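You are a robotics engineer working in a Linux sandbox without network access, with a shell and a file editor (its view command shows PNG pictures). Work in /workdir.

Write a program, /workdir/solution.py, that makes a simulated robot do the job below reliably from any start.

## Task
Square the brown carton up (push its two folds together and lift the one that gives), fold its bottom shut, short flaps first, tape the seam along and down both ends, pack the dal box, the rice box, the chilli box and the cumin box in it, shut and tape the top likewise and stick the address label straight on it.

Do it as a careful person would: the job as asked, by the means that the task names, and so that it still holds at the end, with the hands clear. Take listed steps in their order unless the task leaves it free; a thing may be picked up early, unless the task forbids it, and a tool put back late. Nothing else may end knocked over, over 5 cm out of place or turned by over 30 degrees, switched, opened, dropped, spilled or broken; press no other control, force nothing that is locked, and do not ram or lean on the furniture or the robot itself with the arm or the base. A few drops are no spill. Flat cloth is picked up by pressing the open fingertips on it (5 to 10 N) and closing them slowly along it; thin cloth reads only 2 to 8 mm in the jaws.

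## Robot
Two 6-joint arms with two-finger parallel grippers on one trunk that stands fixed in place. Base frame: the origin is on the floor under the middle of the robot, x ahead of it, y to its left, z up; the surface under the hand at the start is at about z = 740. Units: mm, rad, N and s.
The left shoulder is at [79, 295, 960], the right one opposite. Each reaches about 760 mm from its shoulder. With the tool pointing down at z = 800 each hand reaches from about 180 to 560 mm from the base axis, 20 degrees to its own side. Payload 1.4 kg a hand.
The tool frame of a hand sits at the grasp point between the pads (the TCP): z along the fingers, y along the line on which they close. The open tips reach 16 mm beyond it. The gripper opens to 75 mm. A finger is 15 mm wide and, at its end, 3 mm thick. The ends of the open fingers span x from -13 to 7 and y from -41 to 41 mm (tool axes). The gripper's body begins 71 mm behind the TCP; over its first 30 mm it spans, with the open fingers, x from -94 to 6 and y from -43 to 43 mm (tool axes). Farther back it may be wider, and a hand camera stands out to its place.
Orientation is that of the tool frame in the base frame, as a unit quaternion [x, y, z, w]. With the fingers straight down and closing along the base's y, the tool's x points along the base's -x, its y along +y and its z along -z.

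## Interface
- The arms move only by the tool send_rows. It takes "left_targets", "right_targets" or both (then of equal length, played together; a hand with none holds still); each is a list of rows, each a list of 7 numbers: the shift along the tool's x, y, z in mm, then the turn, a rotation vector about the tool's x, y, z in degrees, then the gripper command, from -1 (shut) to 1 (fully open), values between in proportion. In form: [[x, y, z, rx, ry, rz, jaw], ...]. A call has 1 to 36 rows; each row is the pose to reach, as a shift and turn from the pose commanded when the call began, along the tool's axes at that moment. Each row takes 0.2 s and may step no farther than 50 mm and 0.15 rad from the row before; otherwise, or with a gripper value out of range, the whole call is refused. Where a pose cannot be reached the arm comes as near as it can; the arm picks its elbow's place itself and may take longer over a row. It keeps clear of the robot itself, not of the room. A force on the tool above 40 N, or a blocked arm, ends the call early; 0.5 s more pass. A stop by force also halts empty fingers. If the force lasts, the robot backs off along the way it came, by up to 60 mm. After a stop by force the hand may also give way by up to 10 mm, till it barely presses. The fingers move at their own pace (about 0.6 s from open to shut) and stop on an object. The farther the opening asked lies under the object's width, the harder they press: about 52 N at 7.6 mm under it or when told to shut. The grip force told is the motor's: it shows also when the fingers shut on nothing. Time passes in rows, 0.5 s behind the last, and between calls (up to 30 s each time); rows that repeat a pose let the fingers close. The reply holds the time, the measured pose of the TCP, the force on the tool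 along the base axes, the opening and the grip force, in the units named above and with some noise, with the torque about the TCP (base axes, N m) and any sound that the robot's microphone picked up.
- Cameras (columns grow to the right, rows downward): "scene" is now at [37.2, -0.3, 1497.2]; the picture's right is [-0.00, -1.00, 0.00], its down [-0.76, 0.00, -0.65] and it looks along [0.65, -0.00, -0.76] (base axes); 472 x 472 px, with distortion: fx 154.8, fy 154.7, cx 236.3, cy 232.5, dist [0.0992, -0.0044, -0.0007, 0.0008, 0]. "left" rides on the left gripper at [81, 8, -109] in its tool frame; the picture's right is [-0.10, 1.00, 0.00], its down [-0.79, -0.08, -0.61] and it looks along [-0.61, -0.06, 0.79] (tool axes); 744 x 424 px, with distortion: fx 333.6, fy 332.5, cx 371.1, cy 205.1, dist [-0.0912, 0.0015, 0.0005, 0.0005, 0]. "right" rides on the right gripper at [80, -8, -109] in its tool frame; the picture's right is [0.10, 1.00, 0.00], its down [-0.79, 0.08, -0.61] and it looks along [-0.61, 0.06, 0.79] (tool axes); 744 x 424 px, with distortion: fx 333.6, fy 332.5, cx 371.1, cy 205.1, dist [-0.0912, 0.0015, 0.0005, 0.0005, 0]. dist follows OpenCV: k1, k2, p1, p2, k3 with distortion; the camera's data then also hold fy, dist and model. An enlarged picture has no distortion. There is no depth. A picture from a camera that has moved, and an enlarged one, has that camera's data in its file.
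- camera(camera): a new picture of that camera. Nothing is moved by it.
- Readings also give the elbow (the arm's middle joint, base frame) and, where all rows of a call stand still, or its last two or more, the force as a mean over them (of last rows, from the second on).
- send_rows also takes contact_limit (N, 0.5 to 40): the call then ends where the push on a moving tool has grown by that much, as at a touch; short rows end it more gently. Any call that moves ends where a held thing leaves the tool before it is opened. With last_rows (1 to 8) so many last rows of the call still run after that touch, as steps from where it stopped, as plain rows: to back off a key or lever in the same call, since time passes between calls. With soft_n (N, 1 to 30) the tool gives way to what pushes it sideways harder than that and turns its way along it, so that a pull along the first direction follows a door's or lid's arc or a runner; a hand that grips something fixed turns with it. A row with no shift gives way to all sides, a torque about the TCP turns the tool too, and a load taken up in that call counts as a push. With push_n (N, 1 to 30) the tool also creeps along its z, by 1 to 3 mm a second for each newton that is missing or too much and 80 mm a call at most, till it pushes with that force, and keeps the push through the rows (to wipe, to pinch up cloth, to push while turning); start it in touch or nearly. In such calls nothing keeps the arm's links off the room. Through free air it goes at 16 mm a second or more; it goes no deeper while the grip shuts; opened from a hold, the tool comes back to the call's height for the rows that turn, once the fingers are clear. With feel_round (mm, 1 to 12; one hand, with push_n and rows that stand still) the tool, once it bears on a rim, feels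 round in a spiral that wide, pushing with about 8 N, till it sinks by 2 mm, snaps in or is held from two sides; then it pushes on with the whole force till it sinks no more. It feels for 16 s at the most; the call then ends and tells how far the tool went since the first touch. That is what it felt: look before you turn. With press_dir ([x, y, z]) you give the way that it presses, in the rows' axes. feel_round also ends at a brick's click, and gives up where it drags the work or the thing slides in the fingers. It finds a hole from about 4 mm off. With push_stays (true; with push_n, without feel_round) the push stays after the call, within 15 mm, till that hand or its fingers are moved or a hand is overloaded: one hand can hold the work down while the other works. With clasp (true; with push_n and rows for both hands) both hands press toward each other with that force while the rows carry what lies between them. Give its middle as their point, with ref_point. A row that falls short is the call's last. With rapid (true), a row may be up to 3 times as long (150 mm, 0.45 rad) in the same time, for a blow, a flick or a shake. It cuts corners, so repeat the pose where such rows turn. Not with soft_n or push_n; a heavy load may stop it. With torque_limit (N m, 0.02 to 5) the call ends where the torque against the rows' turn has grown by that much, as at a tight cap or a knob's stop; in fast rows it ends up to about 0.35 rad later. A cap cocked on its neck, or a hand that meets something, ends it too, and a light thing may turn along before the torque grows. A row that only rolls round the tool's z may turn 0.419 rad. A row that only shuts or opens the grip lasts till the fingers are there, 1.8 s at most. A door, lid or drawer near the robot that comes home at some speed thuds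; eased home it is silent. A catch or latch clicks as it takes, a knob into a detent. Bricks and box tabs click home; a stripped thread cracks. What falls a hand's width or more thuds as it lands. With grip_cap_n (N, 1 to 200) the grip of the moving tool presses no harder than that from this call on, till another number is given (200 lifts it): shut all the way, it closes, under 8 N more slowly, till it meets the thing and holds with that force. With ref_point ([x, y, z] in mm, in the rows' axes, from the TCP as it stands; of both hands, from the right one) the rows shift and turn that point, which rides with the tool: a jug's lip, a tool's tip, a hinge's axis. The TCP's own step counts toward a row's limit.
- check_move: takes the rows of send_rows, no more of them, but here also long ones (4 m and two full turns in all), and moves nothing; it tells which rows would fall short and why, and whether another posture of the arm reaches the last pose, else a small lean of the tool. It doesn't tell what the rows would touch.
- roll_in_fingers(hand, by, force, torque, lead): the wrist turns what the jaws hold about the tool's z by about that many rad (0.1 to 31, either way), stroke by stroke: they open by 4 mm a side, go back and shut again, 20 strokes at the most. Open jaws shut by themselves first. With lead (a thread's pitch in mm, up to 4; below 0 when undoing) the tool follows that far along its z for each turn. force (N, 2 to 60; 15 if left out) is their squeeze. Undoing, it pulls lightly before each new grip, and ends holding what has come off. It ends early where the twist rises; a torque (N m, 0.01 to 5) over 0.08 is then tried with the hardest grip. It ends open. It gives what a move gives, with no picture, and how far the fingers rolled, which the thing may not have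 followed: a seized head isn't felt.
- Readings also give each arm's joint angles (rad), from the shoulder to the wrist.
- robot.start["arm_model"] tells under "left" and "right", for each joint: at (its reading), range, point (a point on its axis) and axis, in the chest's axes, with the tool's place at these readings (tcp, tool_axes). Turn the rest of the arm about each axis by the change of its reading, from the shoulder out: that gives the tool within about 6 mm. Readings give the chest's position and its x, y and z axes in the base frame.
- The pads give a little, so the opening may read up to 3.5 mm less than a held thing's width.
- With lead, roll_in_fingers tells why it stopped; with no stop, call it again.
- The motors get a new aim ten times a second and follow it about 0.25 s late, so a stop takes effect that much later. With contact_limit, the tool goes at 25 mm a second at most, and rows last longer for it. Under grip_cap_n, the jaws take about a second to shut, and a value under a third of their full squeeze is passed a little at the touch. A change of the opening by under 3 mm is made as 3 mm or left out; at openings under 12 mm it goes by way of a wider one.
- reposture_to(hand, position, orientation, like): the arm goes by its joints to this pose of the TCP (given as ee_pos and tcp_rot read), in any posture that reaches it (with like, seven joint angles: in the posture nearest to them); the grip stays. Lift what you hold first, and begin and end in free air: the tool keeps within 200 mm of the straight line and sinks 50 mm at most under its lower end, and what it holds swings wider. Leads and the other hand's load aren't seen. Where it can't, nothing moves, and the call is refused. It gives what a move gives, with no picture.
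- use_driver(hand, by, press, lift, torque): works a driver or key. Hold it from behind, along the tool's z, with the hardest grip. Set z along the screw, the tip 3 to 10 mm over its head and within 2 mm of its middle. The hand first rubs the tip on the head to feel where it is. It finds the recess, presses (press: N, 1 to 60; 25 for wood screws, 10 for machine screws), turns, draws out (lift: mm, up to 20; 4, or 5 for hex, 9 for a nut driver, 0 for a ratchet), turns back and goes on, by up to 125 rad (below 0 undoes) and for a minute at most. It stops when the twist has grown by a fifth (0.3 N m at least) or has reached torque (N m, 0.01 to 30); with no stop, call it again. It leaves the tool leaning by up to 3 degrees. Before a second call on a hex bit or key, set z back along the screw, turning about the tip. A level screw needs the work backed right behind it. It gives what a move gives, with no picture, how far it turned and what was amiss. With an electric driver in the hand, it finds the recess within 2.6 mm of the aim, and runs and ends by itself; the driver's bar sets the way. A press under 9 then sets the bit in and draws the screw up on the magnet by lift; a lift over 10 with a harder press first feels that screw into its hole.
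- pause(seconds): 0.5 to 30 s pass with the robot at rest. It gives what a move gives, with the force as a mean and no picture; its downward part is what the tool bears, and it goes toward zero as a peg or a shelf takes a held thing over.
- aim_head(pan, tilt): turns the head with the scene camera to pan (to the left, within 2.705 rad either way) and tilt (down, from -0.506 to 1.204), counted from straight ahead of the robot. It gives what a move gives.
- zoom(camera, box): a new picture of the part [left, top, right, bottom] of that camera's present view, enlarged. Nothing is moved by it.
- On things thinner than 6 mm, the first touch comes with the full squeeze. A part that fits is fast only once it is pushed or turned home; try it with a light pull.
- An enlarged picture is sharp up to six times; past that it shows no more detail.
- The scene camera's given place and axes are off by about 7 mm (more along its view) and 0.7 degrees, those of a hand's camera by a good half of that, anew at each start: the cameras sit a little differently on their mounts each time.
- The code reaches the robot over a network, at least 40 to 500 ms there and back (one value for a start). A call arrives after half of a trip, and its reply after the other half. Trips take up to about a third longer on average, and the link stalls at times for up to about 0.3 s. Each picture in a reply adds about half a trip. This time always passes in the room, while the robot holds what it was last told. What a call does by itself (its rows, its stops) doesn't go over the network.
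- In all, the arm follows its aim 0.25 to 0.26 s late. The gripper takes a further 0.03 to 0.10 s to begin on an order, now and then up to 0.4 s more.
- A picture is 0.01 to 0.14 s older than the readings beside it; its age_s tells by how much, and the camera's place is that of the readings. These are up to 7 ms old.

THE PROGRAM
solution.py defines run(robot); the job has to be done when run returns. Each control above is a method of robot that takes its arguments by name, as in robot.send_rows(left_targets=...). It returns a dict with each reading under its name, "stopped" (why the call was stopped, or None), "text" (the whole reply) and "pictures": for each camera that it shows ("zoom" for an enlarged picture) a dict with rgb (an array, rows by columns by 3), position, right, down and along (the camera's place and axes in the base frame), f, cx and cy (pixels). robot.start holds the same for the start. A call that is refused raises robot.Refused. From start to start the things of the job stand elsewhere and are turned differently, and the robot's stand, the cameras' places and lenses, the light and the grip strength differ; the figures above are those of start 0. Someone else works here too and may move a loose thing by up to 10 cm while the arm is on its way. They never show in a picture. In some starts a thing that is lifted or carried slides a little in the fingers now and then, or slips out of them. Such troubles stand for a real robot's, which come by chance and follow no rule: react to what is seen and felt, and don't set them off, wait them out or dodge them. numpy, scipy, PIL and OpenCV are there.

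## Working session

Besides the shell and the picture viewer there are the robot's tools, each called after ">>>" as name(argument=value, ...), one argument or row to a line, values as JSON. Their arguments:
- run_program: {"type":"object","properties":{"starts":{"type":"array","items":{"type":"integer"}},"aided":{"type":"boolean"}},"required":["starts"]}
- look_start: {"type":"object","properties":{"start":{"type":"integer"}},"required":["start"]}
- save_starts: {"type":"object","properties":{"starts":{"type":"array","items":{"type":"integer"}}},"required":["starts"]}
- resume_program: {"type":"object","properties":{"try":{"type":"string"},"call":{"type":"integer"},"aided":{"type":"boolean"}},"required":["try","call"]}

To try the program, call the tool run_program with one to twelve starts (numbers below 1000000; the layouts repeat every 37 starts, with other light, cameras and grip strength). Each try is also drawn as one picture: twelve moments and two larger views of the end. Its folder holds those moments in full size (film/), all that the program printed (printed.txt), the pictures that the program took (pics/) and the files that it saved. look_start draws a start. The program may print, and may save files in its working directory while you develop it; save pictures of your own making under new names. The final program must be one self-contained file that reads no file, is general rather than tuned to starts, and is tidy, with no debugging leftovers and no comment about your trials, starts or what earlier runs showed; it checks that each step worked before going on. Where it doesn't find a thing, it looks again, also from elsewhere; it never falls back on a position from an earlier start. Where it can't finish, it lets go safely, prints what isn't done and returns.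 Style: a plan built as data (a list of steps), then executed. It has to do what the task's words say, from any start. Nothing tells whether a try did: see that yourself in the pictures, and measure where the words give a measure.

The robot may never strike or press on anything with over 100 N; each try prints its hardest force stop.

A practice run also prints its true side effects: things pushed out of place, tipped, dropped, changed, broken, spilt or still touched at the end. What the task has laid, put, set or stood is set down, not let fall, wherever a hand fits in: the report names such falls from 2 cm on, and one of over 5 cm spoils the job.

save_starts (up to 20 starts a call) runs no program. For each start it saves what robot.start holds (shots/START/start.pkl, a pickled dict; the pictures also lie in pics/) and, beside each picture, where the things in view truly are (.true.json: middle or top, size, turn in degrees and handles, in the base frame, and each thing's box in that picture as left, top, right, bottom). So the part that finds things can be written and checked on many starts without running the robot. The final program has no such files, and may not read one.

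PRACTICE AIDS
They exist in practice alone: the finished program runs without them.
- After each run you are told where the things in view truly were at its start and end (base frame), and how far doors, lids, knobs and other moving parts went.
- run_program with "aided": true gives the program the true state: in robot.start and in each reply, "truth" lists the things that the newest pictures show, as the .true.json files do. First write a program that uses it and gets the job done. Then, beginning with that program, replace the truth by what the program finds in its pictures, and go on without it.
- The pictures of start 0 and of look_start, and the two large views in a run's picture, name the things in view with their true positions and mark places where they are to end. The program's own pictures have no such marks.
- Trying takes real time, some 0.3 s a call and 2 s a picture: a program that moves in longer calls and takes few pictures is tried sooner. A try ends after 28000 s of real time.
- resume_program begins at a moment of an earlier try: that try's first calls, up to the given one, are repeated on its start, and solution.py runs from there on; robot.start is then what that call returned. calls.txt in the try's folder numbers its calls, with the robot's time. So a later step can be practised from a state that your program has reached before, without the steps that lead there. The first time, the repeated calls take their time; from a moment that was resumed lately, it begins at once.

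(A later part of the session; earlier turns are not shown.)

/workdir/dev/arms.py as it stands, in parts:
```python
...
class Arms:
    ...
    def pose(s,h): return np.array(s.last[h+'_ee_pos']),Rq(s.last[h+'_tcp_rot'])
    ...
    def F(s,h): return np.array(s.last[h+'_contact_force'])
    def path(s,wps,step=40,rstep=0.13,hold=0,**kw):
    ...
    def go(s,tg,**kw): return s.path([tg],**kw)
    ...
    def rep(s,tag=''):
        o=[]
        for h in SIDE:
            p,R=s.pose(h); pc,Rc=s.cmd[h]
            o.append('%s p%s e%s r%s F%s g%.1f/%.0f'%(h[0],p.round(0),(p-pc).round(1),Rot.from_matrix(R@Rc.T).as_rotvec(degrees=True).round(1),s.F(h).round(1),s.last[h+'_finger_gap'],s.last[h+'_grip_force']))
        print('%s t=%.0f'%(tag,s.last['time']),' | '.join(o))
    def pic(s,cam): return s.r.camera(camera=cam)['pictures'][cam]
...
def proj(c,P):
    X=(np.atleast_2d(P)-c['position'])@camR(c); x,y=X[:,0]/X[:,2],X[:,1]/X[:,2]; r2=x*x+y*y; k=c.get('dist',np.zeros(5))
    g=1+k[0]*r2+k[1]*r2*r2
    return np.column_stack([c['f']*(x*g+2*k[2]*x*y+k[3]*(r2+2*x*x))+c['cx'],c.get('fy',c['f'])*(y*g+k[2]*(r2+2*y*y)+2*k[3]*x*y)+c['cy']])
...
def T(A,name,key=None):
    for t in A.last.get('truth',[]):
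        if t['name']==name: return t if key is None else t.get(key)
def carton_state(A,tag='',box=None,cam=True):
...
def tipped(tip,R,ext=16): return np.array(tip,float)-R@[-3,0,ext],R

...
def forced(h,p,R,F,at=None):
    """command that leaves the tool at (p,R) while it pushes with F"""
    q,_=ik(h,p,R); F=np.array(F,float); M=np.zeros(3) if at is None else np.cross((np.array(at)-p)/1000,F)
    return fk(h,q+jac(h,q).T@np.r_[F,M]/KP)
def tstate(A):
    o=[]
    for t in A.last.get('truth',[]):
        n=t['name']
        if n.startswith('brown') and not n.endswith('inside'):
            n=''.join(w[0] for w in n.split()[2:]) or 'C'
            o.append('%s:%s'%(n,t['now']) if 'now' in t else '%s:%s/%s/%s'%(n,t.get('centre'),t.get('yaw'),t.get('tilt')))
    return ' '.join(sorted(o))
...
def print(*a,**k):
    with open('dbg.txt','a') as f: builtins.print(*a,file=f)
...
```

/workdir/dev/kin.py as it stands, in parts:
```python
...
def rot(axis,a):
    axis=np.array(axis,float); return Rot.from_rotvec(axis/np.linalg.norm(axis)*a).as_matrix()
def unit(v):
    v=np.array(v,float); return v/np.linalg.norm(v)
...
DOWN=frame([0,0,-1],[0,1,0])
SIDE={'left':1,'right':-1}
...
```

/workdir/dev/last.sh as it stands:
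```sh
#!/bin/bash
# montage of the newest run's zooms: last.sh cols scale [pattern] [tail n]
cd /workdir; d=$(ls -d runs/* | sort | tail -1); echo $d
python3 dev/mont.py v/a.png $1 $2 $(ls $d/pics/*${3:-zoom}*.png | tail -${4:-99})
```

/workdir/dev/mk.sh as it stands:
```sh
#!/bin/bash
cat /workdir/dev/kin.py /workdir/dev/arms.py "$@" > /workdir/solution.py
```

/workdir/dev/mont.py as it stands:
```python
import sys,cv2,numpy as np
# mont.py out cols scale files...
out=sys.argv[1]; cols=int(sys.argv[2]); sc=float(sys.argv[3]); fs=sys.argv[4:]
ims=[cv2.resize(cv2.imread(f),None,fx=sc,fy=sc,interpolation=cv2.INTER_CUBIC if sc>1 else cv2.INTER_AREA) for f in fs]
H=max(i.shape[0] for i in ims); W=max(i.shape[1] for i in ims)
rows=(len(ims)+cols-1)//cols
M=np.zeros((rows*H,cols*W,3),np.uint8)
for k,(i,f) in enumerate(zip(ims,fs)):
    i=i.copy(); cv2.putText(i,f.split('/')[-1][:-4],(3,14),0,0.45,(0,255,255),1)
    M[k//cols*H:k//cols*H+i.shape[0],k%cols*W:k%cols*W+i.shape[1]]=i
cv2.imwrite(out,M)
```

>>> run_program(
  starts=[12],
  aided=true,
)

```text
start 12: the program ran to its end; ended at 33 s after 19 calls; force stops 1, the hardest at 43 N; side effects: kit carton right is still touched; kit carton left is still touched; kit carton right top is still touched; picture: runs/012_start12/film.png
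truly, at the start (base frame, mm): brown carton middle [379.0, -32.0, 742.0], turned -85.0 degrees; dal box middle [372.0, 301.0, 773.0], turned 47.0 degrees; brown carton inside top [335.0, -36.0, 828.0], turned -85.0 degrees; rice box middle [541.0, 344.0, 773.0], turned 143.0 degrees; chilli box middle [516.0, 163.0, 770.0], turned 87.0 degrees; cumin box middle [664.0, 269.0, 770.0], turned -35.0 degrees; address label middle [658.0, -371.0, 815.0], turned -91.0 degrees; brown carton left bottom flap middle [286.0, -6.0, 749.0], turned to 0.0 degrees (shut 90.0, open 0.0); brown carton front bottom flap middle [286.0, -41.0, 742.0], turned to 0.0 degrees (shut 90.0, open 0.0); brown carton left wall middle [376.0, 3.0, 749.0], turned to 2.0 degrees (shut 90.0, open 0.0); brown carton back bottom flap middle [301.0, -210.0, 752.0], turned to 0.0 degrees (shut 90.0, open 0.0); brown carton back wall middle [394.0, -202.0, 752.0], turned to 178.0 degrees (shut 90.0, open 0.0); brown carton left top flap middle [465.0, 11.0, 749.0], turned to 0.0 degrees (shut 90.0, open 0.0); brown carton front top flap middle [473.0, -24.0, 742.0], turned to 0.0 degrees (shut 90.0, open 0.0); brown carton back top flap middle [488.0, -193.0, 752.0], turned to 0.0 degrees (shut 90.0, open 0.0)
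truly, at the end (base frame, mm): brown carton middle [375.0, -11.0, 802.0], turned -83.0 degrees; dal box middle [372.0, 301.0, 773.0], turned 47.0 degrees; brown carton inside top [324.0, 27.0, 877.0], turned -83.0 degrees; rice box middle [541.0, 344.0, 773.0], turned 143.0 degrees; chilli box middle [516.0, 163.0, 770.0], turned 87.0 degrees; cumin box middle [664.0, 269.0, 770.0], turned -35.0 degrees; address label middle [658.0, -371.0, 815.0], turned -91.0 degrees; brown carton right wall middle [396.0, -185.0, 908.0], turned to 2.1 degrees (shut 90.0, open 0.0); brown carton back wall middle [392.0, -151.0, 897.0], turned to 177.9 degrees (shut 90.0, open 0.0); brown carton left wall middle [371.0, 23.0, 791.0], turned to 2.1 degrees (shut 90.0, open 0.0); brown carton right bottom flap middle [307.0, -196.0, 907.0], turned to -0.0 degrees (shut 90.0, open 0.0); brown carton right top flap middle [485.0, -173.0, 910.0], turned to 0.2 degrees (shut 90.0, open 0.0); brown carton back bottom flap middle [299.0, -163.0, 895.0], turned to 0.0 degrees (shut 90.0, open 0.0); brown carton left top flap middle [460.0, 35.0, 792.0], turned to 0.0 degrees (shut 90.0, open 0.0); brown carton back top flap middle [485.0, -139.0, 898.0], turned to 0.0 degrees (shut 90.0, open 0.0); brown carton left bottom flap middle [282.0, 12.0, 790.0], turned to 0.0 degrees (shut 90.0, open 0.0)
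truly, parts that move: brown carton left bottom flap turns from 90 (shut) to 0 (open) degrees: 0 at the start, 0 to 0 on the way, 0 at the end; brown carton front bottom flap turns from 90 (shut) to 0 (open) degrees: 0 at the start, 0 to 0 on the way, 0 at the end; brown carton left wall turns from 90 (shut) to 0 (open) degrees: 2 at the start, 2 to 2.1 on the way, 2.1 at the end; brown carton back bottom flap turns from 90 (shut) to 0 (open) degrees: 0 at the start, 0 to 0 on the way, 0 at the end; brown carton back wall turns from 90 (shut) to 0 (open) degrees: 178 at the start, 177.9 to 178 on the way, 177.9 at the end; brown carton left top flap turns from 90 (shut) to 0 (open) degrees: 0 at the start, 0 to 0 on the way, 0 at the end; brown carton front top flap turns from 90 (shut) to 0 (open) degrees: 0 at the start, 0 to 0 on the way, 0 at the end; brown carton back top flap turns from 90 (shut) to 0 (open) degrees: 0 at the start, 0 to 0 on the way, 0 at the end
```

```bash
cd /workdir; dev/last.sh 4 0.8 zoom 4; d=$(ls -d runs/* | tail -1); cat $d/dbg.txt | cut -c1-200
```

```text
runs/012_start12
 t=8 l p[365. 112. 756.] e[1.1 0.2 7.3] r[-0.  -0.1  0. ] F[-0.1  3.1  4.3] g0.0/39 | r p[ 404. -352.  757.] e[ 0.3 -1.2  7.7] r[-0.1 -0.5 -0.1] F[-0.3 -0.4  3.7] g0.0/38
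{'left': np.float64(3.3432889100962484), 'right': np.float64(3.6935672913759845)}
 t=12 l p[364.  98. 757.] e[ -6.6  44.7 -26.7] r[10.1  3.4  4.3] F[-2.8 17.1  2.6] g0.0/39 | r p[ 400. -322.  762.] e[ 20.4 -61.6 -27.6] r[-13.1  -8.8   2.6] F[  1.9 -16.7   0.2] g0.0/38
C:[380.0, -28.0, 743.0]/-85.0/1 bbf:0.0 btf:0.0 bw:178.0 fbf:0.0 ftf:0.0 lbf:0.0 ltf:0.0 lw:2.0
th8 t=14 l p[364.  98. 757.] e[ -6.9  44.3 -26.7] r[10.   3.3  4.2] F[-1.3 17.2  2.9] g0.0/39 | r p[ 400. -322.  774.] e[ 18.7 -60.  -31.6] r[-13.8  -8.6   3.3] F[  1.9 -15.1  -1.9] g0.0/39
     C:[378.0, -28.0, 746.0]/-84.0/2 bbf:0.0 btf:0.0 bw:178.0 fbf:0.0 ftf:0.0 lbf:0.0 ltf:0.0 lw:2.0
th25 t=16 l p[364. 100. 756.] e[-2.9 18.4 -6. ] r[3.5 1.5 1.6] F[-1.2  8.3  4.5] g0.0/39 | r p[ 397. -321.  815.] e[  2.3 -32.  -17.2] r[-8.4 -2.   2.1] F[ 1.8 -7.6 -0.1] g0.0/39
     C:[376.0, -28.0, 758.0]/-85.0/8 bbf:0.0 btf:0.0 bw:178.0 fbf:0.0 ftf:0.0 lbf:0.0 ltf:0.0 lw:2.0
th60 t=19 l p[364. 101. 756.] e[0.7 4.9 3.7] r[0.2 0.1 0.1] F[-1.3  2.1  3.4] g0.0/38 | r p[ 394. -247.  889.] e[ 0.1 -2.5 -2.6] r[-0.6 -0.3  0.3] F[-4.1  1.5 -0.1] g0.0/39
     C:[376.0, -16.0, 796.0]/-83.0/27 bbf:0.0 btf:0.0 bw:177.9 fbf:0.0 ftf:0.0 lbf:0.0 ltf:0.0 lw:2.1
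     C:[376.0, -16.0, 796.0]/-83.0/27 i:[327.0, 18.0, 873.0]/-83.0/None bw:177.9 lw:2.1 bbf:0.0 ltf:0.0 lbf:0.0 btf:0.0 ftf:0.0 fbf:0.0
th90 t=23 l p[364. 101. 755.] e[1.7 2.2 5.3] r[-0.5 -0.3 -0.2] F[-0.9  3.7  4.4] g0.0/38 | r p[ 400. -196.  936.] e[ 12.9 -30.4  28.9] r[ 0.8 -2.2 -5.2] F[  2.7 -22.3  14.4] g0.0/38
     C:[377.0, -5.0, 813.0]/-82.0/37 bbf:0.0 btf:0.0 bw:178.0 fbf:0.0 ftf:0.0 lbf:0.0 ltf:0.0 lw:2.0
     C:[377.0, -5.0, 813.0]/-82.0/37 i:[326.0, 40.0, 883.0]/-82.0/None rw:2.0 bw:178.0 lw:2.0 rbf:-0.0 rtf:-0.0 bbf:0.0 btf:0.0 ltf:0.0 lbf:0.0
  ## stopped in row 6 (right hand): the force on the tool passed its limit at 43 N (the readings are from after the stop); the commanded pose is now the measured one ['stops so far: 1, the hardest at 
th115 t=25 l p[364. 102. 756.] e[0. 0. 0.] r[0. 0. 0.] F[-0.7  1.9  3. ] g0.0/39 | r p[ 407. -158.  979.] e[0. 0. 0.] r[0. 0. 0.] F[-2.3 -1.1  0.5] g0.0/0
     C:[377.0, 5.0, 825.0]/-81.0/44 bbf:0.0 btf:0.0 bw:178.0 lbf:0.0 ltf:0.0 lw:2.0 rbf:-0.0 rtf:-0.0 rw:2.0
     C:[377.0, 5.0, 824.0]/-81.0/44 i:[323.0, 56.0, 887.0]/-81.0/None rw:2.0 bw:178.0 lw:2.0 rtf:-0.0 rbf:-0.0 btf:0.0 bbf:0.0 ltf:0.0 lbf:0.0
  ## None ['stops so far: 1, the hardest at 43 N']
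100      C:[378.0, 4.0, 823.0]/-80.0/43 bbf:0.0 btf:0.0 bw:178.0 lbf:0.0 ltf:0.0 lw:2.0 rbf:-0.0 rtf:-0.0 rw:2.0
  ## None ['stops so far: 1, the hardest at 43 N']
90      C:[376.0, -2.0, 816.0]/-82.0/39 bbf:0.0 btf:0.0 bw:178.0 lbf:0.0 ltf:0.0 lw:2.0 rbf:-0.0 rtf:-0.0 rw:2.0
  ## None ['stops so far: 1, the hardest at 43 N']
80      C:[375.0, -6.0, 809.0]/-83.0/34 bbf:0.0 btf:0.0 bw:178.0 lbf:0.0 ltf:0.0 lw:2.1 rbf:-0.0 rtf:-0.0 rw:2.1
  ## None ['stops so far: 1, the hardest at 43 N']
70      C:[375.0, -11.0, 802.0]/-83.0/30 bbf:0.0 btf:0.0 bw:177.9 lbf:0.0 ltf:0.0 lw:2.1 rbf:-0.0 rtf:0.2 rw:2.1
     C:[375.0, -11.0, 802.0]/-83.0/30 i:[324.0, 27.0, 877.0]/-83.0/None bw:177.9 lw:2.1 bbf:0.0 ltf:0.0 btf:0.0 lbf:0.0 ftf:0.0 fbf:0.0
```

View /workdir/v/a.png

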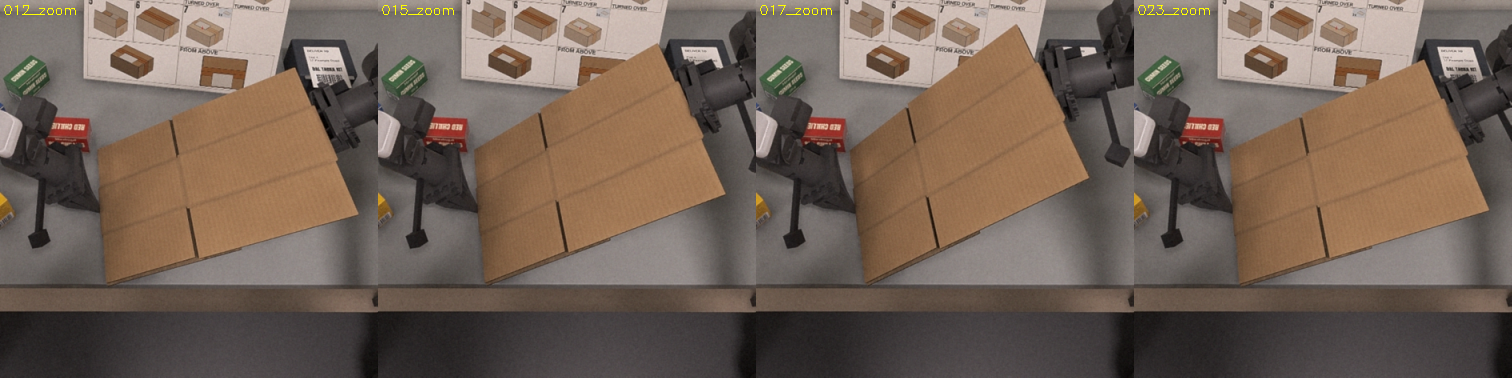

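```bash
cd /workdir; cat > dev/e2.py <<'E'
def run(robot):
    A=Arms(robot); robot.aim_head(pan=0,tilt=0.95)
    t=T(A,'brown carton inside'); Rz=rot([0,0,1],np.radians(t['yaw']+90)); C=np.array(t['top'])*[1,1,0]+Rz@[44.5,0,0]
    W=lambda y,z:C+Rz@[0,y,z]
    RL=Rz@rot([1,0,0],np.radians(-40))@DOWN
    for tilt,dzs in ((35,(2,4,6,8)),(0,(2,6))):
        RR=Rz@rot([1,0,0],np.radians(tilt))@DOWN
        A.go({'left':(*tipped(W(135,790),RL),-1),'right':(*tipped(W(-310,790),RR),-1)},hold=2)
        if tilt==35: c=A.pic('scene')
        A.go({'left':tipped(W(135,736),RL),'right':tipped(W(-310,736),RR)},step=15,hold=2); A.rep()
        z0={h:736+A.pose(h)[0][2]-A.cmd[h][0][2] for h in SIDE}; print(z0)
        for dz in dzs:
            def cmd(P,lift,y=-290):
                return {'left':forced('left',*tipped(W(121,z0['left']),RL),Rz@[0,-P,-3]),'right':forced('right',*tipped(W(y,z0['right']+dz+lift),RR),Rz@[0,P,0])}
            A.path([cmd(0,0,-305),cmd(3,0)],step=6,hold=1); A.rep('tilt%d dz%d'%(tilt,dz))
            for P,l in ((8,0),(8,12),(13,12),(18,12),(25,12)):
                A.go(cmd(P,l),step=12,hold=0); lw=T(A,'brown carton left wall','now'); print('    P',P,'lift',l,'lw',lw,A.F('right'),A.pose('right')[0][2])
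                if lw>3 or (P>10 and np.linalg.norm(A.F('right'))<5): break
            A.path([cmd(8,0),cmd(0,0),cmd(0,0,-305)],step=15); print(tstate(A)[:150])
E
dev/mk.sh dev/e2.py
```

```text
(no output)
```

>>> run_program(
  starts=[12],
  aided=true,
)

```text
start 12: the program ran to its end; ended at 68 s after 40 calls; force stops 0; side effects: kit carton is still touched; picture: runs/013_start12/film.png
truly, at the start (base frame, mm): brown carton middle [379.0, -32.0, 742.0], turned -85.0 degrees; dal box middle [372.0, 301.0, 773.0], turned 47.0 degrees; brown carton inside top [335.0, -36.0, 828.0], turned -85.0 degrees; rice box middle [541.0, 344.0, 773.0], turned 143.0 degrees; chilli box middle [516.0, 163.0, 770.0], turned 87.0 degrees; cumin box middle [664.0, 269.0, 770.0], turned -35.0 degrees; address label middle [658.0, -371.0, 815.0], turned -91.0 degrees; brown carton left bottom flap middle [286.0, -6.0, 749.0], turned to 0.0 degrees (shut 90.0, open 0.0); brown carton front bottom flap middle [286.0, -41.0, 742.0], turned to 0.0 degrees (shut 90.0, open 0.0); brown carton left wall middle [376.0, 3.0, 749.0], turned to 2.0 degrees (shut 90.0, open 0.0); brown carton back bottom flap middle [301.0, -210.0, 752.0], turned to 0.0 degrees (shut 90.0, open 0.0); brown carton back wall middle [394.0, -202.0, 752.0], turned to 178.0 degrees (shut 90.0, open 0.0); brown carton left top flap middle [465.0, 11.0, 749.0], turned to 0.0 degrees (shut 90.0, open 0.0); brown carton front top flap middle [473.0, -24.0, 742.0], turned to 0.0 degrees (shut 90.0, open 0.0); brown carton back top flap middle [488.0, -193.0, 752.0], turned to 0.0 degrees (shut 90.0, open 0.0)
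truly, at the end (base frame, mm): brown carton middle [384.0, -29.0, 742.0], turned -84.0 degrees; dal box middle [372.0, 301.0, 773.0], turned 47.0 degrees; brown carton inside top [339.0, -34.0, 828.0], turned -84.0 degrees; rice box middle [541.0, 344.0, 773.0], turned 143.0 degrees; chilli box middle [516.0, 163.0, 770.0], turned 87.0 degrees; cumin box middle [664.0, 269.0, 770.0], turned -35.0 degrees; address label middle [658.0, -371.0, 815.0], turned -91.0 degrees; brown carton left wall middle [380.0, 6.0, 749.0], turned to 2.0 degrees (shut 90.0, open 0.0); brown carton right wall middle [405.0, -233.0, 745.0], turned to 2.0 degrees (shut 90.0, open 0.0); brown carton left bottom flap middle [290.0, -4.0, 749.0], turned to 0.0 degrees (shut 90.0, open 0.0); brown carton right bottom flap middle [316.0, -243.0, 745.0], turned to -0.0 degrees (shut 90.0, open 0.0); brown carton left top flap middle [469.0, 15.0, 749.0], turned to 0.0 degrees (shut 90.0, open 0.0); brown carton back wall middle [401.0, -198.0, 752.0], turned to 178.0 degrees (shut 90.0, open 0.0); brown carton front bottom flap middle [290.0, -39.0, 742.0], turned to 0.0 degrees (shut 90.0, open 0.0); brown carton back bottom flap middle [308.0, -208.0, 752.0], turned to 0.0 degrees (shut 90.0, open 0.0); brown carton front top flap middle [477.0, -20.0, 742.0], turned to 0.0 degrees (shut 90.0, open 0.0)
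truly, parts that move: brown carton left bottom flap turns from 90 (shut) to 0 (open) degrees: 0 at the start, 0 to 0 on the way, 0 at the end; brown carton front bottom flap turns from 90 (shut) to 0 (open) degrees: 0 at the start, 0 to 0 on the way, 0 at the end; brown carton left wall turns from 90 (shut) to 0 (open) degrees: 2 at the start, 2 to 6.9 on the way, 2 at the end; brown carton back bottom flap turns from 90 (shut) to 0 (open) degrees: 0 at the start, 0 to 0 on the way, 0 at the end; brown carton back wall turns from 90 (shut) to 0 (open) degrees: 178 at the start, 173.1 to 178 on the way, 178 at the end; brown carton left top flap turns from 90 (shut) to 0 (open) degrees: 0 at the start, 0 to 0 on the way, 0 at the end; brown carton front top flap turns from 90 (shut) to 0 (open) degrees: 0 at the start, 0 to 0 on the way, 0 at the end; brown carton back top flap turns from 90 (shut) to 0 (open) degrees: 0 at the start, 0 to 0 on the way, 0 at the end
```

```bash
cd /workdir; d=$(ls -d runs/* | tail -1); cat $d/dbg.txt | cut -c1-200
```

```text
 t=7 l p[365. 113. 756.] e[1.6 0.6 7.2] r[-0.2 -0.3  0.1] F[0.  2.5 3.8] g0.0/39 | r p[ 404. -352.  757.] e[ 0.1 -1.3  7.9] r[ 0.1  0.  -0.1] F[ 1.  -0.8  3.3] g0.0/38
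{'left': np.float64(743.2432889100962), 'right': np.float64(743.893567291376)}
tilt35 dz2 t=10 l p[366.  98. 757.] e[1.9 3.  4.6] r[ 0.7 -0.4  0.3] F[-1.3  2.9  3.9] g0.0/38 | r p[ 399. -329.  759.] e[  1.1 -10.7  -3.9] r[-1.5 -0.7 -0. ] F[ 0.  -3.7  0. ] g0.0/38
    P 8 lift 0 lw 2.0 [-2.3 -5.   1.2] 759.9
    P 8 lift 12 lw 2.0 [-2.6 -5.3 -0.4] 769.3
    P 13 lift 12 lw 2.0 [  2.2 -12.9  -1. ] 771.6
    P 18 lift 12 lw 6.9 [ -0.2 -15.1   0.9] 774.1
C:[380.0, -31.0, 742.0]/-85.0/0 bbf:-0.0 btf:-0.0 bw:178.0 fbf:0.0 ftf:0.0 lbf:-0.0 ltf:-0.0 lw:2.0
tilt35 dz4 t=20 l p[366.  98. 757.] e[2.2 2.7 4.5] r[-0.2  0.1  0.4] F[0.9 3.9 3.8] g0.0/39 | r p[ 400. -330.  762.] e[  1.4 -12.3  -3.1] r[-1.6 -0.7 -0.2] F[ 0.5 -4.1  0.5] g0.0/39
    P 8 lift 0 lw 2.0 [-2.5 -6.2  0.1] 762.1
    P 8 lift 12 lw 2.0 [ 0.3 -8.4 -1. ] 770.8
    P 13 lift 12 lw 2.0 [  3.  -13.2  -2.2] 773.9
    P 18 lift 12 lw 6.4 [  0.2 -16.4   0.4] 775.7
C:[380.0, -31.0, 742.0]/-84.0/0 bbf:-0.0 btf:-0.0 bw:178.0 fbf:0.0 ftf:0.0 lbf:-0.0 ltf:-0.0 lw:2.0
tilt35 dz6 t=30 l p[366.  97. 757.] e[1.9 2.2 4.5] r[-0.2  0.2  0.5] F[-0.7  2.2  2.7] g0.0/39 | r p[ 404. -330.  764.] e[  5.4 -12.3  -3.5] r[-1.8 -1.8 -0.2] F[ 2.1 -3.9 -0.7] g0.0/38
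    P 8 lift 0 lw 2.0 [ 1.1 -7.7  1.6] 765.1
    P 8 lift 12 lw 2.2 [ 0.8 -7.4 -0.5] 773.2
    P 13 lift 12 lw 5.8 [  2.7 -13.8  -0.2] 777.1
C:[380.0, -31.0, 742.0]/-84.0/0 bbf:-0.0 btf:-0.0 bw:178.0 fbf:0.0 ftf:0.0 lbf:-0.0 ltf:-0.0 lw:2.0
tilt35 dz8 t=38 l p[365.  97. 757.] e[1.7 2.3 4.5] r[-0.3  0.1  0.4] F[-0.6  2.6  4.2] g0.0/39 | r p[ 401. -330.  765.] e[  2.3 -12.3  -3.9] r[-1.5 -1.  -0.1] F[ 0.6 -4.3 -0.1] g0.0/39
    P 8 lift 0 lw 2.0 [ 1.  -9.4  0. ] 765.6
    P 8 lift 12 lw 2.7 [ 1.  -8.  -0.4] 773.9
    P 13 lift 12 lw 6.0 [  0.5 -11.7  -0.6] 777.1
C:[381.0, -31.0, 742.0]/-84.0/0 bbf:0.0 btf:-0.0 bw:178.0 fbf:0.0 ftf:0.0 lbf:-0.0 ltf:-0.0 lw:2.0
 t=48 l p[363. 112. 756.] e[-0.4 -0.7  7.2] r[-0.1 -0.1 -0.1] F[-0.8  2.4  5.3] g0.0/38 | r p[ 404. -342.  755.] e[ 0.9 -0.7  3.3] r[ 0.1 -0.2 -0.1] F[0.2 0.7 2.8] g0.0/39
{'left': np.float64(743.2432889100962), 'right': np.float64(739.2999999999998)}
tilt0 dz2 t=51 l p[362. 100. 756.] e[-1.9  5.2  3.5] r[0.7 0.8 0.6] F[-1.4  3.6  3.6] g0.0/38 | r p[ 400. -319.  756.] e[  1.4 -11.2  -0.8] r[-1.6 -0.2 -0. ] F[ 1.1 -3.1  0.2] g0.0/39
    P 8 lift 0 lw 2.0 [ 3.  -8.5  0.6] 756.4
    P 8 lift 12 lw 2.0 [ 0.8 -7.9 -1.7] 766.1
    P 13 lift 12 lw 2.0 [  2.1 -11.9  -0.8] 767.7
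    P 18 lift 12 lw 6.4 [  2.8 -16.9   0.3] 769.5
C:[382.0, -29.0, 742.0]/-84.0/0 bbf:0.0 btf:0.0 bw:178.0 fbf:0.0 ftf:0.0 lbf:0.0 ltf:0.0 lw:2.0
tilt0 dz6 t=61 l p[364. 100. 756.] e[0.1 4.6 3.6] r[0.3 0.5 0.5] F[-0.8  4.8  3.6] g0.0/38 | r p[ 400. -320.  760.] e[  1.1 -11.7  -1.6] r[-1.6  0.  -0. ] F[ 1.  -2.8 -0.6] g0.0/39
    P 8 lift 0 lw 2.0 [ 1.5 -7.2 -1. ] 759.9
    P 8 lift 12 lw 2.0 [-0.4 -7.4 -0.7] 770.1
    P 13 lift 12 lw 2.0 [  1.1 -11.   -0.1] 772.1
    P 18 lift 12 lw 6.7 [  0.8 -16.4   1.9] 773.5
C:[384.0, -29.0, 742.0]/-84.0/0 bbf:0.0 btf:0.0 bw:178.0 fbf:0.0 ftf:0.0 lbf:0.0 ltf:0.0 lw:2.0
```

```bash
cd /workdir; cat > dev/e2.py <<'E'
def run(robot):
    A=Arms(robot); robot.aim_head(pan=0,tilt=0.95)
    t=T(A,'brown carton inside'); Rz=rot([0,0,1],np.radians(t['yaw']+90)); C=np.array(t['top'])*[1,1,0]+Rz@[44.5,0,0]
    W=lambda y,z:C+Rz@[0,y,z]
    RL=Rz@rot([1,0,0],np.radians(-40))@DOWN;RR=Rz@rot([1,0,0],np.radians(35))@DOWN
    A.go({'left':(*tipped(W(135,800),RL),-1),'right':(*tipped(W(-310,800),RR),-1)},hold=2)
    c=A.pic('scene'); u=proj(c,W(-40,820))[0]; BOX=[int(v) for v in (u[0]-95,u[1]-95,u[0]+95,u[1]+95)]
    A.go({'left':tipped(W(135,736),RL),'right':tipped(W(-310,736),RR)},step=15,hold=2); A.rep()
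    z0={h:736+A.pose(h)[0][2]-A.cmd[h][0][2] for h in SIDE}; print(z0)
    def cmd(th,P,out=0):
        t=np.radians(th); r=170-min(th,40)*0.3; Q=W(-120-r*np.cos(t)-out,z0['right']-1+r*np.sin(t)); u=unit(W(120,742)-Q)
        R=rot(Rz[:,0],np.radians(min(20,th/3)))@RR
        return {'left':forced('left',*tipped(W(121,z0['left']),RL),-P*u*[1,1,0]-[0,0,3]),'right':forced('right',*tipped(Q,R),u*P)}
    A.path([cmd(2,0,15),cmd(2,3)],step=6,hold=1); A.go(cmd(2,20),step=12); A.rep(); print(tstate(A))
    th0,P0=2,20
    for th,P in ((9,20),(25,7),(60,2),(90,1),(110,1)):
        n=int((th-th0)/3)
        A.path([cmd(th0+(th-th0)*i/n,P0+(P-P0)*i/n) for i in range(1,n+1)],hold=1); th0,P0=th,P; A.rep('th%d'%th); print('    ',tstate(A)[:130])
        if th>=60: carton_state(A,'',BOX)
    for th in (100,90,80,70):
        A.go(cmd(th,0),step=15,hold=1); print(th,'    ',tstate(A)[:130])
    carton_state(A,'',BOX)
E
dev/mk.sh dev/e2.py
```

```text
(no output)
```

>>> run_program(
  starts=[12],
  aided=true,
)

```text
start 12: the program ran to its end; ended at 33 s after 19 calls; force stops 0; side effects: kit carton right is still touched; kit carton back is still touched; picture: runs/014_start12/film.png
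truly, at the start (base frame, mm): brown carton middle [379.0, -32.0, 742.0], turned -85.0 degrees; dal box middle [372.0, 301.0, 773.0], turned 47.0 degrees; brown carton inside top [335.0, -36.0, 828.0], turned -85.0 degrees; rice box middle [541.0, 344.0, 773.0], turned 143.0 degrees; chilli box middle [516.0, 163.0, 770.0], turned 87.0 degrees; cumin box middle [664.0, 269.0, 770.0], turned -35.0 degrees; address label middle [658.0, -371.0, 815.0], turned -91.0 degrees; brown carton left bottom flap middle [286.0, -6.0, 749.0], turned to 0.0 degrees (shut 90.0, open 0.0); brown carton front bottom flap middle [286.0, -41.0, 742.0], turned to 0.0 degrees (shut 90.0, open 0.0); brown carton left wall middle [376.0, 3.0, 749.0], turned to 2.0 degrees (shut 90.0, open 0.0); brown carton back bottom flap middle [301.0, -210.0, 752.0], turned to 0.0 degrees (shut 90.0, open 0.0); brown carton back wall middle [394.0, -202.0, 752.0], turned to 178.0 degrees (shut 90.0, open 0.0); brown carton left top flap middle [465.0, 11.0, 749.0], turned to 0.0 degrees (shut 90.0, open 0.0); brown carton front top flap middle [473.0, -24.0, 742.0], turned to 0.0 degrees (shut 90.0, open 0.0); brown carton back top flap middle [488.0, -193.0, 752.0], turned to 0.0 degrees (shut 90.0, open 0.0)
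truly, at the end (base frame, mm): brown carton middle [380.0, -47.0, 742.0], turned -85.0 degrees; dal box middle [372.0, 301.0, 773.0], turned 47.0 degrees; brown carton inside top [336.0, -51.0, 828.0], turned -85.0 degrees; rice box middle [541.0, 344.0, 773.0], turned 143.0 degrees; chilli box middle [516.0, 163.0, 770.0], turned 87.0 degrees; cumin box middle [664.0, 269.0, 770.0], turned -35.0 degrees; address label middle [658.0, -371.0, 815.0], turned -91.0 degrees; brown carton left wall middle [371.0, 60.0, 828.0], turned to 79.9 degrees (shut 90.0, open 0.0); brown carton right wall middle [393.0, -183.0, 827.0], turned to 79.9 degrees (shut 90.0, open 0.0); brown carton left bottom flap middle [281.0, 52.0, 828.0], turned to 0.0 degrees (shut 90.0, open 0.0); brown carton left top flap middle [460.0, 67.0, 828.0], turned to 1.3 degrees (shut 90.0, open 0.0); brown carton right bottom flap middle [304.0, -191.0, 827.0], turned to -0.0 degrees (shut 90.0, open 0.0); brown carton back wall middle [383.0, -76.0, 913.0], turned to 100.1 degrees (shut 90.0, open 0.0); brown carton right top flap middle [483.0, -174.0, 827.0], turned to -0.0 degrees (shut 90.0, open 0.0); brown carton back bottom flap middle [290.0, -85.0, 913.0], turned to 0.0 degrees (shut 90.0, open 0.0); brown carton back top flap middle [477.0, -67.0, 913.0], turned to 0.0 degrees (shut 90.0, open 0.0)
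truly, parts that move: brown carton left bottom flap turns from 90 (shut) to 0 (open) degrees: 0 at the start, 0 to 0 on the way, 0 at the end; brown carton front bottom flap turns from 90 (shut) to 0 (open) degrees: 0 at the start, 0 to 0 on the way, 0 at the end; brown carton left wall turns from 90 (shut) to 0 (open) degrees: 2 at the start, 2 to 118.2 on the way, 79.9 at the end; brown carton back bottom flap turns from 90 (shut) to 0 (open) degrees: 0 at the start, 0 to 0 on the way, 0 at the end; brown carton back wall turns from 90 (shut) to 0 (open) degrees: 178 at the start, 61.8 to 178 on the way, 100.1 at the end; brown carton left top flap turns from 90 (shut) to 0 (open) degrees: 0 at the start, 0 to 2.8 on the way, 1.3 at the end; brown carton front top flap turns from 90 (shut) to 0 (open) degrees: 0 at the start, 0 to 0 on the way, 0 at the end; brown carton back top flap turns from 90 (shut) to 0 (open) degrees: 0 at the start, 0 to 0 on the way, 0 at the end
```

```bash
cd /workdir; dev/last.sh 4 0.8 zoom 4; d=$(ls -d runs/* | tail -1); cat $d/dbg.txt | cut -c1-200
```

```text
runs/014_start12
 t=7 l p[364. 113. 756.] e[0.5 0.6 7.3] r[-0.3  0.1  0.2] F[-0.9  3.4  4.4] g0.0/39 | r p[ 404. -352.  757.] e[ 0.3 -1.5  7.8] r[-0.1  0.  -0.1] F[-0.1 -0.3  3.3] g0.0/38
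{'left': np.float64(743.3432889100961), 'right': np.float64(743.7935672913761)}
 t=12 l p[364.  96. 757.] e[ -7.3  48.6 -31.2] r[11.8  3.6  4.6] F[-2.4 17.4  4.4] g0.0/39 | r p[ 400. -324.  763.] e[ 22.3 -68.1 -32.1] r[-14.7  -9.9   3.1] F[ -0.8 -16.8   1.3] g0.0/38
C:[378.0, -29.0, 742.0]/-84.0/0 bbf:0.0 btf:0.0 bw:178.0 fbf:0.0 ftf:0.0 lbf:0.0 ltf:0.0 lw:2.0
th9 t=14 l p[364.  96. 757.] e[ -7.3  48.4 -31.1] r[11.8  3.6  4.6] F[-1.6 17.1  3.9] g0.0/38 | r p[ 399. -323.  778.] e[ 19.2 -67.3 -33.8] r[-15.5  -9.3   3.2] F[  3.2 -17.3   0.1] g0.0/38
     C:[378.0, -29.0, 742.0]/-85.0/0 bbf:0.0 btf:0.0 bw:172.9 fbf:0.0 ftf:0.0 lbf:0.0 ltf:0.0 lw:7.1
th25 t=16 l p[365.  98. 756.] e[-1.1 14.6 -4.1] r[3.1 0.8 1.1] F[-0.5  6.4  4.4] g0.0/39 | r p[ 398. -322.  811.] e[  3.2 -35.4 -18.7] r[-8.8 -2.4  2. ] F[ 1.2 -7.   0.6] g0.0/39
     C:[377.0, -29.0, 748.0]/-85.0/3 bbf:0.0 btf:0.0 bw:168.3 fbf:0.0 ftf:0.0 lbf:0.0 ltf:0.0 lw:11.7
th60 t=19 l p[365. 100. 755.] e[2.4 1.8 5.2] r[-0.5 -0.4 -0.1] F[-1.2  2.2  3.4] g0.0/38 | r p[ 397. -253.  900.] e[  2.9 -12.8  11.8] r[-1.1 -0.7 -1.6] F[ 0.9 -7.5  6.7] g0.0/39
     C:[379.0, -29.0, 742.0]/-84.0/0 bbf:0.0 btf:0.0 bw:122.0 fbf:0.0 ftf:0.0 lbf:0.0 ltf:0.0 lw:58.0
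     C:[379.0, -29.0, 742.0]/-84.0/0 i:[335.0, -34.0, 829.0]/-84.0/None lw:58.0 ltf:0.0 lbf:0.0 rbf:-0.0 bw:122.0 rtf:-0.0 bbf:0.0 ftf:0.0 fbf:0.0
th90 t=23 l p[365. 100. 755.] e[ 3.3 -1.   7. ] r[-1.2 -0.6 -0.3] F[-0.6  2.   4.3] g0.0/39 | r p[ 388. -161.  928.] e[ 0.4  2.9 18.6] r[ 3.4  0.8 -1.2] F[ 1.  -2.   4.8] g0.0/38
     C:[379.0, -30.0, 743.0]/-84.0/1 bbf:0.0 bw:87.9 fbf:0.0 ftf:0.0 lbf:0.0 ltf:0.0 lw:92.1 rbf:-0.0 rtf:-0.0
     C:[379.0, -30.0, 743.0]/-84.0/1 i:[335.0, -35.0, 830.0]/-84.0/None lw:92.1 rw:92.1 ltf:0.0 lbf:0.0 rbf:-0.0 bw:87.9 rtf:-0.0 bbf:0.0 ftf:0.0
th110 t=26 l p[365. 100. 755.] e[ 3.3 -1.2  7.1] r[-1.2 -0.3  0.2] F[-0.3  3.1  3.6] g0.0/39 | r p[ 381. -108.  913.] e[-1.9  2.3 13.8] r[ 2.8  0.8 -0.3] F[ 0.2 -1.5  3.9] g0.0/38
     C:[380.0, -47.0, 747.0]/-85.0/2 bbf:0.0 btf:0.0 bw:61.8 lbf:0.0 ltf:2.8 lw:118.2 rbf:-0.0 rtf:-0.0 rw:118.2
     C:[380.0, -47.0, 747.0]/-85.0/2 i:[336.0, -55.0, 834.0]/-85.0/None lw:118.2 rw:118.2 lbf:0.0 ltf:2.8 rbf:-0.0 rtf:-0.0 bw:61.8 bbf:0.0 btf:0.0
100      C:[380.0, -47.0, 742.0]/-85.0/0 bbf:0.0 btf:0.0 bw:72.3 lbf:0.0 ltf:1.3 lw:107.7 rbf:-0.0 rtf:-0.0 rw:107.7
90      C:[380.0, -47.0, 742.0]/-85.0/0 bbf:0.0 btf:0.0 bw:82.0 lbf:0.0 ltf:1.3 lw:98.0 rbf:-0.0 rtf:-0.0 rw:98.0
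80      C:[380.0, -47.0, 742.0]/-85.0/0 bbf:0.0 btf:0.0 bw:91.0 lbf:0.0 ltf:1.3 lw:89.0 rbf:-0.0 rtf:-0.0 rw:89.0
70      C:[380.0, -47.0, 742.0]/-85.0/0 bbf:0.0 btf:0.0 bw:100.1 lbf:0.0 ltf:1.3 lw:79.9 rbf:-0.0 rtf:-0.0 rw:79.9
     C:[380.0, -47.0, 742.0]/-85.0/0 i:[336.0, -51.0, 828.0]/-85.0/None lw:79.9 rw:79.9 lbf:0.0 ltf:1.3 rbf:-0.0 bw:100.1 rtf:-0.0 bbf:0.0 btf:0.0
```

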